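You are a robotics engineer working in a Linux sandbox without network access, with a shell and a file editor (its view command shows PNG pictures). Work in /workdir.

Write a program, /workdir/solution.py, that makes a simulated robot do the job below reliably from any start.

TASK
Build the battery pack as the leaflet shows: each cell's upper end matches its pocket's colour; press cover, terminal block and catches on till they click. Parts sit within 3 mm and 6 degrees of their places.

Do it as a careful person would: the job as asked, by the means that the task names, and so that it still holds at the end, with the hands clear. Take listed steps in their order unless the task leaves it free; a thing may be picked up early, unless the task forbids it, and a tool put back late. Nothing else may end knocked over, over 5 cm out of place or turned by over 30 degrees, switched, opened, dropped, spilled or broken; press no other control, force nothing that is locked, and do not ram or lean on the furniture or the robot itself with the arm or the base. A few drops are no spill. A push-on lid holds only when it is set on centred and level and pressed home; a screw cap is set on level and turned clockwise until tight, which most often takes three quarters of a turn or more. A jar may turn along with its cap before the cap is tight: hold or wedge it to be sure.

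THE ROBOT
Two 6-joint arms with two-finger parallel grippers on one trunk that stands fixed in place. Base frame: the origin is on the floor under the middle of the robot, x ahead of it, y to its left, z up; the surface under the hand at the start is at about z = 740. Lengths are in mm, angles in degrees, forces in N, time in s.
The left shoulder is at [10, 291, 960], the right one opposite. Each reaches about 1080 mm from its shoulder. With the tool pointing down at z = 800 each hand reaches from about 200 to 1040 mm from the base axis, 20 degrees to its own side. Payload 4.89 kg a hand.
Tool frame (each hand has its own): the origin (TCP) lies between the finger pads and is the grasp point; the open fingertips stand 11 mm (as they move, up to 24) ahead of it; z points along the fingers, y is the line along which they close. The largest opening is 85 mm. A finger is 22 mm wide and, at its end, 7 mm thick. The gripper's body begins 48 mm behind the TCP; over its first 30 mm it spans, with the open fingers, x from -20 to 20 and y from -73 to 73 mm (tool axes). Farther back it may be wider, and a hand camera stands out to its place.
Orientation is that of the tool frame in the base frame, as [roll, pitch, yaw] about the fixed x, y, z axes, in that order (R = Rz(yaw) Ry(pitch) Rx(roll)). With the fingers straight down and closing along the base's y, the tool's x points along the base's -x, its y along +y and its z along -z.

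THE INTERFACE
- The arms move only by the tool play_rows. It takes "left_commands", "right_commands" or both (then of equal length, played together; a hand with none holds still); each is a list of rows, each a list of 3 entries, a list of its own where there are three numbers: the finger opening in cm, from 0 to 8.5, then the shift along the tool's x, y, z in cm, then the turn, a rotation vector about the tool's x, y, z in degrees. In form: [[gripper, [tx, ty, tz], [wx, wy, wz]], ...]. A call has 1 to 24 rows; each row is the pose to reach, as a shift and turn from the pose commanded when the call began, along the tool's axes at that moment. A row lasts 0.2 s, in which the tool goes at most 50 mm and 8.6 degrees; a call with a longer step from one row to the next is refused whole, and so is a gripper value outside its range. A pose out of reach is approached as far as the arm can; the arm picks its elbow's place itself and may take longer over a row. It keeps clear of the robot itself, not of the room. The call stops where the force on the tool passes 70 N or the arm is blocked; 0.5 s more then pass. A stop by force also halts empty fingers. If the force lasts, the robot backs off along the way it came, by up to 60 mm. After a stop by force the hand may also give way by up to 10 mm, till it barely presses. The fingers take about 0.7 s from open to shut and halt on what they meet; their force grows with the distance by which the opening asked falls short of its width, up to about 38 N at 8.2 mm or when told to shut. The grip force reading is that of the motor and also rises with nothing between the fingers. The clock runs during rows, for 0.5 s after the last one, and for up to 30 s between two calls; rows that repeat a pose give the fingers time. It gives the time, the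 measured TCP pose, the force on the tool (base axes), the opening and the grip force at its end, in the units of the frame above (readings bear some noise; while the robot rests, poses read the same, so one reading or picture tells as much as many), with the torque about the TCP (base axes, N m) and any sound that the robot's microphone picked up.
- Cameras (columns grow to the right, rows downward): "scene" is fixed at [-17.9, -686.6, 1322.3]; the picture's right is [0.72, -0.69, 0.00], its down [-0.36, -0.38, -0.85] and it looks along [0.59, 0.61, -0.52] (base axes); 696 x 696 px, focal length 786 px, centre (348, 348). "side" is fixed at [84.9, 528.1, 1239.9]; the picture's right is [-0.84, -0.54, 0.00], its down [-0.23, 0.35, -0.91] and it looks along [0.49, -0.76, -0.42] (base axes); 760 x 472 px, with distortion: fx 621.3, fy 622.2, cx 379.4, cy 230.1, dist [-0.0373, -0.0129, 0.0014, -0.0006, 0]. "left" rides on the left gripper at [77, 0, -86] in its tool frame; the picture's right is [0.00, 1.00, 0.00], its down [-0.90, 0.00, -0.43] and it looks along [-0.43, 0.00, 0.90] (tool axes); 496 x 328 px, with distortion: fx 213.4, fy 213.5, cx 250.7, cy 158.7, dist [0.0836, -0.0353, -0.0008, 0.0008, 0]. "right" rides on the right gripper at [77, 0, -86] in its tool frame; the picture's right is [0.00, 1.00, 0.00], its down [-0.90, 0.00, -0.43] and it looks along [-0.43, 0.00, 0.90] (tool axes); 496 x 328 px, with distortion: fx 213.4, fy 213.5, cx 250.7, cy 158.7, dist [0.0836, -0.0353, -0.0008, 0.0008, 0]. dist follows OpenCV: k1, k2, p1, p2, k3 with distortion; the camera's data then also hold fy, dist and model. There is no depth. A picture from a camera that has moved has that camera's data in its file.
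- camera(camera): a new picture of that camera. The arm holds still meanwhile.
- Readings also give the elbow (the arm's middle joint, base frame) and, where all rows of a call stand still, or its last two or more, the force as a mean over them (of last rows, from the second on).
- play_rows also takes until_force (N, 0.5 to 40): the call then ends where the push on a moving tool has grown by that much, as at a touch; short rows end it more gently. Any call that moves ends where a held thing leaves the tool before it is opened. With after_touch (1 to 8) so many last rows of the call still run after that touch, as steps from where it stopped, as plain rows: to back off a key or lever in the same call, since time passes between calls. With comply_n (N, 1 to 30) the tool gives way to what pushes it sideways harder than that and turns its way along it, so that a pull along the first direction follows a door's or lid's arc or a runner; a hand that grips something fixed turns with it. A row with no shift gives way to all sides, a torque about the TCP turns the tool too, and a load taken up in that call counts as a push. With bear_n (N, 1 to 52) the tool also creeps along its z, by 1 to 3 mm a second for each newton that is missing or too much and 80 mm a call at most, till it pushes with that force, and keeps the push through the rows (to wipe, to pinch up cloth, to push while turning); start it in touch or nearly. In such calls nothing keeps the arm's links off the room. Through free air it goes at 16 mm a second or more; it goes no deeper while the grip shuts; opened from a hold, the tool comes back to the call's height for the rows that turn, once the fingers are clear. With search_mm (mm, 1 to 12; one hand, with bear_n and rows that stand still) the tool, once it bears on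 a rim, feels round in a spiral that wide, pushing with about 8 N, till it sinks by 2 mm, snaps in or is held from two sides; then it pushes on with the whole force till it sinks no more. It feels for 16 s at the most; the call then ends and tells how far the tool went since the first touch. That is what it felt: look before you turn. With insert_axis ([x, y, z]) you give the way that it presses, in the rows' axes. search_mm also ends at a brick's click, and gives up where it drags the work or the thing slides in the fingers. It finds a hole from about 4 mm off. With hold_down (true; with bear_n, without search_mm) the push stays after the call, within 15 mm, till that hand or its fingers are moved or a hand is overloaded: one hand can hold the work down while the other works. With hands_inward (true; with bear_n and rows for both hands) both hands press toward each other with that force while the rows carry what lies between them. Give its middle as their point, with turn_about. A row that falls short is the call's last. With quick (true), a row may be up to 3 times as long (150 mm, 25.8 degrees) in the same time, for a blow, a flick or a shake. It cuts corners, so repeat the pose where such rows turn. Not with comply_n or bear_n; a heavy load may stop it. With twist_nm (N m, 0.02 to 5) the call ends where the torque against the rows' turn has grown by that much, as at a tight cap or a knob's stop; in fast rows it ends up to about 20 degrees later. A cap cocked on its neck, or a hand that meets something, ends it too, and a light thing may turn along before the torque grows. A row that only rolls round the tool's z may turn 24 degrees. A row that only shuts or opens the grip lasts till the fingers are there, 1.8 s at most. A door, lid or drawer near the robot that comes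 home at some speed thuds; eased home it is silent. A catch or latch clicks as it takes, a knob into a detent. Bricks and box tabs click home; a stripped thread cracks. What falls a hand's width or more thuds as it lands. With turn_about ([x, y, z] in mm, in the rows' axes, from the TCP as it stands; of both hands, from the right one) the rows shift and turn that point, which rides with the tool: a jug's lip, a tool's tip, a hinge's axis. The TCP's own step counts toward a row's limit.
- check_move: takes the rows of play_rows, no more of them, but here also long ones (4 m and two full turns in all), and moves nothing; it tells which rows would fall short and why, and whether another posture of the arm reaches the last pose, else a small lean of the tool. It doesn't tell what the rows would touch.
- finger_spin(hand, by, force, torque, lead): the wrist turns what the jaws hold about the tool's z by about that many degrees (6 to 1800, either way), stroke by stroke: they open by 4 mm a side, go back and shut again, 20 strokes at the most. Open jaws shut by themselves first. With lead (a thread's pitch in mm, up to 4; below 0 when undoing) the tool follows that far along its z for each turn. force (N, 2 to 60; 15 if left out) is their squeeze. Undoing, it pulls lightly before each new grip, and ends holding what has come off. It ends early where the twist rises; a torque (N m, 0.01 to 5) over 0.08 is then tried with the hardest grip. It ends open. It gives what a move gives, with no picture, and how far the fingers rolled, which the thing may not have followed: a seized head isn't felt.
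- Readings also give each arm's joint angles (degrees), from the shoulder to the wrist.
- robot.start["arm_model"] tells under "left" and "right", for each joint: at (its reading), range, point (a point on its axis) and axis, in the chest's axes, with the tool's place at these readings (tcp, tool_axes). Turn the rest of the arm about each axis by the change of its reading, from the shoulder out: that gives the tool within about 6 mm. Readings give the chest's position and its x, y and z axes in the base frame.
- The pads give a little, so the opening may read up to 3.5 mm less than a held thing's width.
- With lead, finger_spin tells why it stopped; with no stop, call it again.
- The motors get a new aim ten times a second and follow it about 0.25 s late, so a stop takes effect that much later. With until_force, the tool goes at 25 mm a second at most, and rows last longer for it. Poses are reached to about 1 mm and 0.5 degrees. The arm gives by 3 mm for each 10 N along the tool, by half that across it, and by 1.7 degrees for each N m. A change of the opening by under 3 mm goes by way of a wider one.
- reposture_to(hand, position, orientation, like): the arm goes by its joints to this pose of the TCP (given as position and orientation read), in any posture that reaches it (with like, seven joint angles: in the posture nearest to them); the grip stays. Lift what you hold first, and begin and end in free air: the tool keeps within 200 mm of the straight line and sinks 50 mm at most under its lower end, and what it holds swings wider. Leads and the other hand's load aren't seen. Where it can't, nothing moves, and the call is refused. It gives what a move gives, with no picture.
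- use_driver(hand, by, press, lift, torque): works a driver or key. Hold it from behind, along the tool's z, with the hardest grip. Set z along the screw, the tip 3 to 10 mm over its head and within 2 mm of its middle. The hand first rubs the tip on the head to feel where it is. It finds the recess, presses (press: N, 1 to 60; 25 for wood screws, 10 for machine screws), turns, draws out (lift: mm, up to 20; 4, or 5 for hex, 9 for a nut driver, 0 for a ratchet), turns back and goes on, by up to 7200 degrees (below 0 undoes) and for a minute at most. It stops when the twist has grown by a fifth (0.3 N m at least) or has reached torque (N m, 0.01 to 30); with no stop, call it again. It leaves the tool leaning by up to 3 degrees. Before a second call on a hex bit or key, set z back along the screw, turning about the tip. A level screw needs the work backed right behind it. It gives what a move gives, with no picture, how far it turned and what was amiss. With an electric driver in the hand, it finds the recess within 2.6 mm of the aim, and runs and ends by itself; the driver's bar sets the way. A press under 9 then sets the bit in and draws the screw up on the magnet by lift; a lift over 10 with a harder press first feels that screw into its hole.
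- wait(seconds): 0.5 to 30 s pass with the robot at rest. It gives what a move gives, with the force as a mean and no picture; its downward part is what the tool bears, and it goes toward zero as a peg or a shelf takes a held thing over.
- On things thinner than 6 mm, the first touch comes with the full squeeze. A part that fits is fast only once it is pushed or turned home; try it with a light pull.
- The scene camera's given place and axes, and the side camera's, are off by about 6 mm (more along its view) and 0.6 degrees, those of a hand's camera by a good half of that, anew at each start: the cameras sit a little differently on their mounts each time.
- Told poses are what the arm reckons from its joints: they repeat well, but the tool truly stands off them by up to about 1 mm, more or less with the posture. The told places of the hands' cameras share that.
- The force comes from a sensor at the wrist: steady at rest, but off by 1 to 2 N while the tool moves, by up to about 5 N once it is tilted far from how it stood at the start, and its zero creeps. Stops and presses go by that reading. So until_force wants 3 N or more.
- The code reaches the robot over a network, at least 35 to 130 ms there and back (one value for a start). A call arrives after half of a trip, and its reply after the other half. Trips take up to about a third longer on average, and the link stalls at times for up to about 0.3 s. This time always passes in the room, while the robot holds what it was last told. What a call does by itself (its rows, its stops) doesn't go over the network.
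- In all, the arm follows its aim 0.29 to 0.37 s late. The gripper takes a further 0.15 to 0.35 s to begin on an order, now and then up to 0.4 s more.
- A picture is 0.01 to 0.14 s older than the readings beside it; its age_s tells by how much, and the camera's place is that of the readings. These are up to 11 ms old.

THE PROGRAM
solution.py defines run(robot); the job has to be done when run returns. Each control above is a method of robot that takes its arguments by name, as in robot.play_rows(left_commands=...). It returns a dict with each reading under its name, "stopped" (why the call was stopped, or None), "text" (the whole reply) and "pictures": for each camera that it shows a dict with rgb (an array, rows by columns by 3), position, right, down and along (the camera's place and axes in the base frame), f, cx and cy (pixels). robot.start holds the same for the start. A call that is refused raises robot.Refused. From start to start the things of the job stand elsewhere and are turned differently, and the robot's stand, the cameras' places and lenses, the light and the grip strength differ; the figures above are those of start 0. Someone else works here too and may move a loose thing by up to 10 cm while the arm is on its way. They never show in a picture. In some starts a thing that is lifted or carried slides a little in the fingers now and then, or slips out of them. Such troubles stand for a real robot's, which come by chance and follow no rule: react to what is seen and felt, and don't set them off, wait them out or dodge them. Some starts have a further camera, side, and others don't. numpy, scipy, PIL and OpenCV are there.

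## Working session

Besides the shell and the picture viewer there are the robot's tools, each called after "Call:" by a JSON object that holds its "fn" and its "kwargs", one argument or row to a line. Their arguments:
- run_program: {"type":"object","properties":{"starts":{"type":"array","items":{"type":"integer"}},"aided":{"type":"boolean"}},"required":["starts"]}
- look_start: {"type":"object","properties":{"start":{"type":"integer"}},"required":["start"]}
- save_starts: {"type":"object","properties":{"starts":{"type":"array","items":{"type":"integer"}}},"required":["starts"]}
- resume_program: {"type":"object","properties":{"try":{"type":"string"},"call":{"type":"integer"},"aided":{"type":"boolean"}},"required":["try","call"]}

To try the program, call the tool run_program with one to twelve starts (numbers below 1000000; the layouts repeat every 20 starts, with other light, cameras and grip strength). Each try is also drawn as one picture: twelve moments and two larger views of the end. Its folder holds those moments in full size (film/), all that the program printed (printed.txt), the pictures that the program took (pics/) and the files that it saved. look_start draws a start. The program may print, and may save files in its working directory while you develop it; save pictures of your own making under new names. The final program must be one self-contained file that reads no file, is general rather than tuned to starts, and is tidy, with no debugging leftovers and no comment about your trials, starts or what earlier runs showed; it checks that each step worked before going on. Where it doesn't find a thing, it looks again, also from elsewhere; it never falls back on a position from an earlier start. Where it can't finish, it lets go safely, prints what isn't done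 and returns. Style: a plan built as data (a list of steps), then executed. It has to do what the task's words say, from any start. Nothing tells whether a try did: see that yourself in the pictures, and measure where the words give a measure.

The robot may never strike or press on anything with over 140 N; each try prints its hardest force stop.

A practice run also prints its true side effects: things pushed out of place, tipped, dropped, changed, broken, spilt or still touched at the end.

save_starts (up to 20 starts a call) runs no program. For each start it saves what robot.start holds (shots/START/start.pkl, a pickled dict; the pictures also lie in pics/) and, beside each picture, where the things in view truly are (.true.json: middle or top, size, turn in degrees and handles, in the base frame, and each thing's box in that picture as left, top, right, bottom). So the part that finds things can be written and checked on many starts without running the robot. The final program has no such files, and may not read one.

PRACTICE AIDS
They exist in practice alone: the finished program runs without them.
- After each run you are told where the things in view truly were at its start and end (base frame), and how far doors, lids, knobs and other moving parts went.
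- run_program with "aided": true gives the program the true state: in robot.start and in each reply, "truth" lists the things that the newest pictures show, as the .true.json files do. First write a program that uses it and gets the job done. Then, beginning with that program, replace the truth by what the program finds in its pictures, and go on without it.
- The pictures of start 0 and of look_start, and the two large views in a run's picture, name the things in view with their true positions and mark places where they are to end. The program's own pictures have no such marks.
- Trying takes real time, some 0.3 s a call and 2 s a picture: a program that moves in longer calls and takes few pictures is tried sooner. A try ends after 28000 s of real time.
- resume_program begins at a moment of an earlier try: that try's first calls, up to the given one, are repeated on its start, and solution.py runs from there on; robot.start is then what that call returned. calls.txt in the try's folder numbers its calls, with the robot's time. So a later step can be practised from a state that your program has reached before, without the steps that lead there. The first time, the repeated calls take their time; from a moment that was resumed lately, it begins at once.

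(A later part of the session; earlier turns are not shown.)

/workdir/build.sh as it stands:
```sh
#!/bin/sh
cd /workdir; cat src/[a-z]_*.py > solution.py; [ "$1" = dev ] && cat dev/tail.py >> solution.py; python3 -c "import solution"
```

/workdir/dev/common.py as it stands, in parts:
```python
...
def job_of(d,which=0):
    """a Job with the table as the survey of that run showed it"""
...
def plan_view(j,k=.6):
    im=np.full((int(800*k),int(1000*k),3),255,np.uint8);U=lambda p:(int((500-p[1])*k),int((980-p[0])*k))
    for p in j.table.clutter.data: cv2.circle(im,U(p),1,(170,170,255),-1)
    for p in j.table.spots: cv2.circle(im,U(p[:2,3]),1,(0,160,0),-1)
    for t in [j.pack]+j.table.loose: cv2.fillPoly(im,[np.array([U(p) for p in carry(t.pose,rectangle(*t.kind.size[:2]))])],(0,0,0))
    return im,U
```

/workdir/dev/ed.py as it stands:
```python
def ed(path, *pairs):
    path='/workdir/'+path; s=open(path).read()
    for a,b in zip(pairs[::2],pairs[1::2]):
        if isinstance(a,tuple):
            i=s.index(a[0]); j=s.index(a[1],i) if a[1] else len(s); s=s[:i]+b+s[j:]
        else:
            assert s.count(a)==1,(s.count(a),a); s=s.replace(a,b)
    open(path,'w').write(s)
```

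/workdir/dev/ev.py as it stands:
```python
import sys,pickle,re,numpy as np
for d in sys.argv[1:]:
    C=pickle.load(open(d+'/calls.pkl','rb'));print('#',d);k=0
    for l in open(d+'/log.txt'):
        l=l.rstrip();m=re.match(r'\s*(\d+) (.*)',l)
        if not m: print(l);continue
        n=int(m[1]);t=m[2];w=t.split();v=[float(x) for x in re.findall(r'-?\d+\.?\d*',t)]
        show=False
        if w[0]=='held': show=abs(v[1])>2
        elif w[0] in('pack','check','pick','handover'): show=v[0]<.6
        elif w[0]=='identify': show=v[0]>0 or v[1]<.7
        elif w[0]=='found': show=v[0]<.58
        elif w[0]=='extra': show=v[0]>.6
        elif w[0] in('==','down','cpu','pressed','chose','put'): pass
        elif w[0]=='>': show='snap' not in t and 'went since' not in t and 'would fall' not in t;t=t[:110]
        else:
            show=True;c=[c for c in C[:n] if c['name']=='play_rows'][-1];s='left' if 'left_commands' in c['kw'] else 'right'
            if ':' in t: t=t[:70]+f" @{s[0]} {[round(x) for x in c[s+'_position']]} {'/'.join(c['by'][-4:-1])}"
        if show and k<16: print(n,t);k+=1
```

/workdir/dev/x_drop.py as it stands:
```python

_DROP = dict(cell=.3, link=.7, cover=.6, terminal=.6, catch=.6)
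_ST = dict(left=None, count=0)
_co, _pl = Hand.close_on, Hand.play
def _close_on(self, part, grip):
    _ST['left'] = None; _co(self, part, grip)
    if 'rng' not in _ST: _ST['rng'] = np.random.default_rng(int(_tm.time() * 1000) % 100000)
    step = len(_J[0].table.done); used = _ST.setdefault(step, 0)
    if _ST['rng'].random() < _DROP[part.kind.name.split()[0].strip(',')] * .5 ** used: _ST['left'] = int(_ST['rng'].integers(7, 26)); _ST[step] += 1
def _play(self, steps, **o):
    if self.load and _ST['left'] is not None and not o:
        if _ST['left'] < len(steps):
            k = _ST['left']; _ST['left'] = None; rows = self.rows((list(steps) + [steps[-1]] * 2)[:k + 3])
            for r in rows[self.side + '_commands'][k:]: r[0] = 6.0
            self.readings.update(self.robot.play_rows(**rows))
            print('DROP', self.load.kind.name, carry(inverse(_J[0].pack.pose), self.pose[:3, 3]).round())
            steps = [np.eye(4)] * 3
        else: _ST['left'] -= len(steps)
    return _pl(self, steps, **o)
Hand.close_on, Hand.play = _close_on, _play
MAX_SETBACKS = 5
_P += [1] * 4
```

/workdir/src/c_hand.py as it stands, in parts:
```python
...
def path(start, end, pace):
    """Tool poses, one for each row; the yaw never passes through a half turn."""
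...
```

Call:
{"fn": "run_program", "kwargs": {
  "starts": [8,10,14,15,16,19],
  "aided": true
}}

```text
start 8: the program ran to its end; ended at 83 s after 47 calls; force stops 0; side effects: none; picture: runs/013_start8/film.png
truly, at the start (base frame, mm): battery shell middle [753.0, -42.0, 767.0], turned -99.0 degrees; battery cell middle [695.0, 93.0, 761.0], turned -170.0 degrees; battery cell middle [861.0, 187.0, 761.0], turned 57.0 degrees; battery cell middle [877.0, 17.0, 761.0], turned 60.0 degrees; battery cell middle [647.0, -3.0, 761.0], turned -46.0 degrees; battery cell middle [739.0, 149.0, 761.0], turned 57.0 degrees; battery cell middle [567.0, 59.0, 761.0], turned 170.0 degrees; battery cell middle [771.0, 101.0, 761.0], turned 74.0 degrees; battery cell middle [836.0, 66.0, 761.0], turned -100.0 degrees; battery cell middle [649.0, 116.0, 761.0], turned 92.0 degrees; battery cell middle [926.0, -11.0, 761.0], turned -90.0 degrees; link plate middle [885.0, -268.0, 747.0], turned 42.0 degrees; battery cover middle [865.0, -112.0, 777.0], turned -103.0 degrees; terminal block middle [637.0, -291.0, 747.0], turned -147.0 degrees; release catch middle [602.0, -107.0, 749.0], turned 161.0 degrees; release catch middle [592.0, -157.0, 749.0], turned -70.0 degrees
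truly, at the end (base frame, mm): battery shell middle [753.0, -42.0, 767.0], turned -99.0 degrees; battery cell middle [695.0, 93.0, 761.0], turned -170.0 degrees; battery cell middle [861.0, 187.0, 761.0], turned 57.0 degrees; battery cell middle [877.0, 17.0, 761.0], turned 60.0 degrees; battery cell middle [647.0, -3.0, 761.0], turned -46.0 degrees; battery cell middle [739.0, 149.0, 761.0], turned 57.0 degrees; battery cell middle [567.0, 59.0, 761.0], turned 170.0 degrees; battery cell middle [771.0, 101.0, 761.0], turned 74.0 degrees; battery cell middle [836.0, 66.0, 761.0], turned -100.0 degrees; battery cell middle [649.0, 116.0, 761.0], turned 92.0 degrees; battery cell middle [926.0, -11.0, 761.0], turned -90.0 degrees; link plate middle [885.0, -268.0, 747.0], turned 42.0 degrees; battery cover middle [865.0, -112.0, 777.0], turned -103.0 degrees; terminal block middle [637.0, -291.0, 747.0], turned -147.0 degrees; release catch middle [602.0, -107.0, 749.0], turned 161.0 degrees; release catch middle [592.0, -157.0, 749.0], turned -70.0 degrees

start 10: the program ran to its end; ended at 1508 s after 717 calls; force stops 0; side effects: none; picture: runs/013_start10/film.png
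truly, at the start (base frame, mm): battery shell middle [530.0, -93.0, 767.0], turned 165.0 degrees; battery cell middle [708.0, 21.0, 761.0], turned 126.0 degrees; battery cell middle [602.0, -10.0, 761.0], turned 111.0 degrees; battery cell middle [426.0, -79.0, 761.0], turned -3.0 degrees; battery cell middle [657.0, 147.0, 761.0], turned 105.0 degrees; battery cell middle [677.0, -40.0, 761.0], turned 118.0 degrees; battery cell middle [504.0, 145.0, 761.0], turned -179.0 degrees; battery cell middle [643.0, -104.0, 761.0], turned 89.0 degrees; battery cell middle [603.0, 131.0, 761.0], turned -138.0 degrees; battery cell middle [483.0, 0.0, 761.0], turned 112.0 degrees; battery cell middle [711.0, -147.0, 761.0], turned 171.0 degrees; link plate middle [439.0, -223.0, 747.0], turned -89.0 degrees; battery cover middle [541.0, -292.0, 777.0], turned 62.0 degrees; terminal block middle [497.0, 79.0, 747.0], turned -99.0 degrees; release catch middle [661.0, -283.0, 749.0], turned -52.0 degrees; release catch middle [717.0, -353.0, 749.0], turned -177.0 degrees
truly, at the end (base frame, mm): battery shell middle [528.0, -94.0, 767.0], turned 165.0 degrees; battery cell middle [506.0, -75.0, 765.0], turned -18.0 degrees; battery cell middle [525.0, -107.0, 765.0], turned 94.0 degrees; battery cell middle [550.0, -113.0, 765.0], turned -3.0 degrees; battery cell middle [480.0, -69.0, 765.0], turned 136.0 degrees; battery cell middle [557.0, -88.0, 765.0], turned 99.0 degrees; battery cell middle [500.0, -100.0, 765.0], turned 158.0 degrees; battery cell middle [474.0, -94.0, 765.0], turned 90.0 degrees; battery cell middle [531.0, -81.0, 765.0], turned -161.0 degrees; battery cell middle [575.0, -120.0, 765.0], turned 83.0 degrees; battery cell middle [582.0, -95.0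, 765.0], turned 167.0 degrees; link plate middle [528.0, -94.0, 794.0], turned -14.0 degrees; battery cover middle [528.0, -94.0, 805.0], turned 166.0 degrees; terminal block middle [528.0, -94.0, 842.0], turned -14.0 degrees; release catch middle [574.0, -106.0, 814.0], turned -14.0 degrees; release catch middle [483.0, -83.0, 814.0], turned 166.0 degrees

start 14: the program ran to its end; ended at 1295 s after 648 calls; force stops 0; side effects: none; picture: runs/013_start14/film.png
truly, at the start (base frame, mm): battery shell middle [472.0, 94.0, 767.0], turned -63.0 degrees; battery cell middle [675.0, 315.0, 761.0], turned 80.0 degrees; battery cell middle [573.0, 296.0, 761.0], turned 63.0 degrees; battery cell middle [377.0, 110.0, 761.0], turned -98.0 degrees; battery cell middle [341.0, 196.0, 761.0], turned -39.0 degrees; battery cell middle [512.0, 252.0, 761.0], turned 115.0 degrees; battery cell middle [648.0, 172.0, 761.0], turned -12.0 degrees; battery cell middle [535.0, 200.0, 761.0], turned 107.0 degrees; battery cell middle [644.0, 99.0, 761.0], turned -52.0 degrees; battery cell middle [414.0, 197.0, 761.0], turned 87.0 degrees; battery cell middle [467.0, 298.0, 761.0], turned 120.0 degrees; link plate middle [452.0, -101.0, 747.0], turned -177.0 degrees; battery cover middle [600.0, -75.0, 777.0], turned 40.0 degrees; terminal block middle [497.0, -31.0, 747.0], turned -153.0 degrees; release catch middle [643.0, -174.0, 749.0], turned 176.0 degrees; release catch middle [353.0, 29.0, 749.0], turned -47.0 degrees
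truly, at the end (base frame, mm): battery shell middle [472.0, 95.0, 767.0], turned -63.0 degrees; battery cell middle [496.0, 77.0, 765.0], turned 24.0 degrees; battery cell middle [461.0, 147.0, 765.0], turned -15.0 degrees; battery cell middle [437.0, 136.0, 765.0], turned -152.0 degrees; battery cell middle [460.0, 89.0, 765.0], turned -95.0 degrees; battery cell middle [449.0, 112.0, 765.0], turned -124.0 degrees; battery cell middle [472.0, 124.0, 765.0], turned -60.0 degrees; battery cell middle [484.0, 100.0, 765.0], turned 43.0 degrees; battery cell middle [472.0, 65.0, 765.0], turned 130.0 degrees; battery cell middle [508.0, 54.0, 765.0], turned 39.0 degrees; battery cell middle [484.0, 42.0, 765.0], turned 34.0 degrees; link plate middle [473.0, 94.0, 794.0], turned 117.0 degrees; battery cover middle [472.0, 95.0, 805.0], turned -63.0 degrees; terminal block middle [472.0, 95.0, 842.0], turned -64.0 degrees; release catch middle [451.0, 137.0, 814.0], turned 117.0 degrees; release catch middle [493.0, 53.0, 814.0], turned -64.0 degrees

start 15: the program ran to its end; ended at 869 s after 429 calls; force stops 0; side effects: none; picture: runs/013_start15/film.png
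truly, at the start (base frame, mm): battery shell middle [625.0, -13.0, 767.0], turned -178.0 degrees; battery cell middle [491.0, 74.0, 761.0], turned 163.0 degrees; battery cell middle [602.0, 256.0, 761.0], turned 58.0 degrees; battery cell middle [385.0, 326.0, 761.0], turned -47.0 degrees; battery cell middle [413.0, 31.0, 761.0], turned 18.0 degrees; battery cell middle [670.0, 109.0, 761.0], turned 102.0 degrees; battery cell middle [413.0, 93.0, 761.0], turned 48.0 degrees; battery cell middle [639.0, 173.0, 761.0], turned 91.0 degrees; battery cell middle [435.0, -48.0, 761.0], turned 35.0 degrees; battery cell middle [668.0, 249.0, 761.0], turned 114.0 degrees; battery cell middle [354.0, 129.0, 761.0], turned 110.0 degrees; link plate middle [375.0, -137.0, 747.0], turned -156.0 degrees; battery cover middle [520.0, -161.0, 777.0], turned -95.0 degrees; terminal block middle [553.0, 92.0, 747.0], turned -137.0 degrees; release catch middle [598.0, -83.0, 749.0], turned -11.0 degrees; release catch middle [510.0, -25.0, 749.0], turned 113.0 degrees
truly, at the end (base frame, mm): battery shell middle [624.0, -13.0, 767.0], turned -178.0 degrees; battery cell middle [598.0, -27.0, 765.0], turned 149.0 degrees; battery cell middle [572.0, -28.0, 765.0], turned 75.0 degrees; battery cell middle [597.0, -1.0, 765.0], turned -4.0 degrees; battery cell middle [675.0, 3.0, 765.0], turned 33.0 degrees; battery cell middle [649.0, 1.0, 765.0], turned 88.0 degrees; battery cell middle [624.0, 1.0, 765.0], turned 52.0 degrees; battery cell middle [677.0, -23.0, 765.0], turned 78.0 degrees; battery cell middle [650.0, -25.0, 765.0], turned 53.0 degrees; battery cell middle [624.0, -26.0, 765.0], turned 116.0 degrees; battery cell middle [571.0, -2.0, 765.0], turned 96.0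 degrees; link plate middle [625.0, -12.0, 794.0], turned -178.0 degrees; battery cover middle [520.0, -161.0, 777.0], turned -95.0 degrees; terminal block middle [553.0, 92.0, 747.0], turned -137.0 degrees; release catch middle [598.0, -83.0, 749.0], turned -11.0 degrees; release catch middle [510.0, -25.0, 749.0], turned 113.0 degrees

start 16: the program ran to its end; ended at 1264 s after 618 calls; force stops 0; side effects: none; picture: runs/013_start16/film.png
truly, at the start (base frame, mm): battery shell middle [502.0, 64.0, 767.0], turned -30.0 degrees; battery cell middle [616.0, 67.0, 761.0], turned 174.0 degrees; battery cell middle [595.0, 240.0, 761.0], turned 94.0 degrees; battery cell middle [332.0, 175.0, 761.0], turned -165.0 degrees; battery cell middle [603.0, 10.0, 761.0], turned 163.0 degrees; battery cell middle [521.0, 200.0, 761.0], turned 69.0 degrees; battery cell middle [575.0, 166.0, 761.0], turned -144.0 degrees; battery cell middle [378.0, 100.0, 761.0], turned 62.0 degrees; battery cell middle [664.0, -45.0, 761.0], turned 59.0 degrees; battery cell middle [393.0, 189.0, 761.0], turned 112.0 degrees; battery cell middle [319.0, -28.0, 761.0], turned 19.0 degrees; link plate middle [520.0, -143.0, 747.0], turned 93.0 degrees; battery cover middle [635.0, -198.0, 777.0], turned 74.0 degrees; terminal block middle [371.0, 6.0, 747.0], turned 141.0 degrees; release catch middle [433.0, -55.0, 749.0], turned -91.0 degrees; release catch middle [345.0, -78.0, 749.0], turned 166.0 degrees
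truly, at the end (base frame, mm): battery shell middle [501.0, 64.0, 767.0], turned -29.0 degrees; battery cell middle [530.0, 63.0, 765.0], turned 116.0 degrees; battery cell middle [462.0, 102.0, 765.0], turned 49.0 degrees; battery cell middle [540.0, 27.0, 765.0], turned 168.0 degrees; battery cell middle [450.0, 79.0, 765.0], turned 155.0 degrees; battery cell middle [507.0, 75.0, 765.0], turned 39.0 degrees; battery cell middle [485.0, 88.0, 765.0], turned -159.0 degrees; battery cell middle [554.0, 50.0, 765.0], turned 26.0 degrees; battery cell middle [517.0, 40.0, 765.0], turned 108.0 degrees; battery cell middle [472.0, 66.0, 765.0], turned 71.0 degrees; battery cell middle [495.0, 53.0, 765.0], turned -14.0 degrees; link plate middle [501.0, 64.0, 794.0], turned 149.0 degrees; battery cover middle [479.0, -154.0, 768.0], turned 178.0 degrees; terminal block middle [371.0, 6.0, 747.0], turned 141.0 degrees; release catch middle [433.0, -55.0, 749.0], turned -91.0 degrees; release catch middle [345.0, -78.0, 749.0], turned 166.0 degrees

start 19: the program ran to its end; ended at 1562 s after 743 calls; force stops 0; side effects: none; picture: runs/013_start19/film.png
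truly, at the start (base frame, mm): battery shell middle [513.0, 13.0, 767.0], turned -90.0 degrees; battery cell middle [463.0, 215.0, 761.0], turned -107.0 degrees; battery cell middle [630.0, 142.0, 761.0], turned 125.0 degrees; battery cell middle [350.0, 178.0, 761.0], turned 103.0 degrees; battery cell middle [404.0, 31.0, 761.0], turned 49.0 degrees; battery cell middle [563.0, 226.0, 761.0], turned 102.0 degrees; battery cell middle [440.0, 97.0, 761.0], turned 137.0 degrees; battery cell middle [530.0, 152.0, 761.0], turned 81.0 degrees; battery cell middle [595.0, 52.0, 761.0], turned -146.0 degrees; battery cell middle [585.0, 173.0, 761.0], turned 102.0 degrees; battery cell middle [519.0, 268.0, 761.0], turned 177.0 degrees; link plate middle [524.0, -147.0, 747.0], turned -136.0 degrees; battery cover middle [346.0, -129.0, 777.0], turned 49.0 degrees; terminal block middle [681.0, -230.0, 747.0], turned -158.0 degrees; release catch middle [623.0, -6.0, 749.0], turned -155.0 degrees; release catch middle [387.0, -27.0, 749.0], turned -13.0 degrees
truly, at the end (base frame, mm): battery shell middle [513.0, 12.0, 767.0], turned -90.0 degrees; battery cell middle [500.0, 65.0, 765.0], turned -172.0 degrees; battery cell middle [526.0, 12.0, 765.0], turned -145.0 degrees; battery cell middle [526.0, -14.0, 765.0], turned 178.0 degrees; battery cell middle [500.0, 38.0, 765.0], turned -23.0 degrees; battery cell middle [525.0, -39.0, 765.0], turned 28.0 degrees; battery cell middle [500.0, 12.0, 765.0], turned 97.0 degrees; battery cell middle [526.0, 64.0, 765.0], turned 155.0 degrees; battery cell middle [526.0, 39.0, 765.0], turned 139.0 degrees; battery cell middle [499.0, -13.0, 765.0], turned -152.0 degrees; battery cell middle [500.0, -40.0, 765.0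], turned 14.0 degrees; link plate middle [513.0, 13.0, 794.0], turned -90.0 degrees; battery cover middle [309.0, -16.0, 768.0], turned 103.0 degrees; terminal block middle [681.0, -230.0, 747.0], turned -158.0 degrees; release catch middle [623.0, -6.0, 749.0], turned -155.0 degrees; release catch middle [346.0, -36.0, 748.0], turned 175.0 degrees
```

```bash
cd /workdir
python3 - <<'EOF'
import sys;sys.path.insert(0,'dev');from ed import ed
ed('dev/ev.py',"elif w[0] in('pack','check','pick','handover'): show=v[0]<.6","elif w[0] in('pack','pick'): show=v[0]<.6\n        elif w[0]=='check': show=.3<v[0]<.7\n        elif 'slipped' in t and 'DROP' in prev: pass","        if show and k<16","        prev=t if w[0]!='>' else prev\n        if show and k<16",";k=0",";k=0;prev=''","and 'would fall' not in t","and 'would fall' not in t and t!='   > heard: thud'")
EOF
python3 dev/ev.py runs/013* | cut -c1-140
```

```text
# runs/013_start10
114 DROP cell, red end up [ 27.  14. 145.]
157 stray cell, red end up 0.87 [507. -74. 760.] [-0.05 -0.47]
330    > stopped in row 13 (left hand): the held thing left the tool; the commanded pose is now the measured one
330 cell 10: the cell, red end up slipped out of the fingers @l [611, 81, 884] travel/move/_play
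371 DROP cell on its side [ -20. -200.  118.]
428 DROP cell, red end up [  -4. -193.  134.]
507 held 0.81 4.7 14.1
510 DROP link plate [ 1. -0. 94.]
552 DROP cover [-43. 122. 156.]
712    > heard: pop
717 The battery pack is built.
# runs/013_start14
114 DROP cell, red end up [ 27.  14. 145.]
179 pack 0.53 [470.  94.] 0.8 right pack
197 DROP cell, blue end up [-37. -56. 145.]
273 pack 0.59 [471.  94.] 0.3 right pack
348 DROP cell, blue end up [ 26. -13. 144.]
393 DROP cell, red end up [ 53. -13.  88.]
434 DROP link plate [ 60. -90. 119.]
536 DROP terminal block [ -0.  -2. 139.]
615 DROP catch [-47.  -0. 102.]
648 The battery pack is built.
# runs/013_start15
211 DROP cell on its side [ 197. -336.  124.]
314 DROP link plate [-1. -0. 87.]
343 link plate: the shell is not in sight @r [540, -299, 1044] travel/move/_play
371 link plate: the shell is not in sight @l [540, 299, 1045] travel/move/_play
399 link plate: the shell is not in sight @r [540, -300, 1045] travel/move/_play
427 link plate: the shell is not in sight @l [539, 300, 1045] travel/move/_play
429 Not done: link plate, cover, terminal block, first catch, second catch @l [540, 520, 1130] park/move/_play
# runs/013_start16
123 DROP cell, red end up [26. 14. 87.]
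164 DROP cell, blue end up [ 52.  13. 144.]
231 DROP cell, blue end up [-26. -13.  87.]
344 DROP cell, red end up [ 17. -10. 144.]
447 DROP cover [ -1.  30. 155.]
490 cover: no cover is in sight @l [501, -9, 842] look_round/feel/_play
532 cover: no cover is in sight @r [502, -8, 843] look_round/feel/_play
574 cover: no cover is in sight @l [501, -8, 843] look_round/feel/_play
616 cover: no cover is in sight @r [502, -8, 842] look_round/feel/_play
618 Not done: cover, terminal block, first catch, second catch @r [539, -519, 1132] park/move/_play
# runs/013_start19
56 DROP cell, blue end up [-117.   48.  145.]
120 DROP cell, red end up [-11. -95. 145.]
200 DROP cell, red end up [-69. -49. 145.]
280 DROP cell, red end up [-36.  38. 144.]
311 extra cell, red end up 0.65 [1037.  -42.  740.] [0. 0.]
506 DROP link plate [101. -49. 118.]
568 DROP cover [ -0.  30. 155.]
612 cover: no cover is in sight @r [512, -59, 843] look_round/feel/_play
655 cover: no cover is in sight @l [512, -60, 842] look_round/feel/_play
698 cover: no cover is in sight @r [512, -60, 843] look_round/feel/_play
741 cover: no cover is in sight @l [512, -60, 842] look_round/feel/_play
743 Not done: cover, terminal block, first catch, second catch @l [539, 520, 1130] park/move/_play
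# runs/013_start8
47                        ~~~~~~~~~~~~^^
  File "solution.py", line 1192, in <lambda>
    lambda: self.look_round(self.pack))
            ~~~~~~~~~~~~~~~^^^^^^^^^^^
  File "solution.py", line 1172, in look_round
    view = min(views, key=lambda view: view[2, 3] / 200
               + self.table.crowding(*hand.balls(view, hand.opening)))
  File "solution.py", line 1173, in <lambda>
    + self.table.crowding(*hand.balls(view, hand.opening)))
      ~~~~~~~~~~~~~~~~~~~^^^^^^^^^^^^^^^^^^^^^^^^^^^^^^^^^
  File "solution.py", line 995, in crowding
    closeness = np.clip(1 - (self.room(middles, apart_from) - radii) / (8 + radii / 3), 0, 2)
                             ~~~~~~~~~^^^^^^^^^^^^^^^^^^^^^
  File "solution.py", line 988, in room
    unknown = np.hypot(self.clutter.query(points[:, :2])[0],
                       ^^^^^^^^^^^^^^^^^^
AttributeError: 'NoneType' object has no attribute 'query'
```

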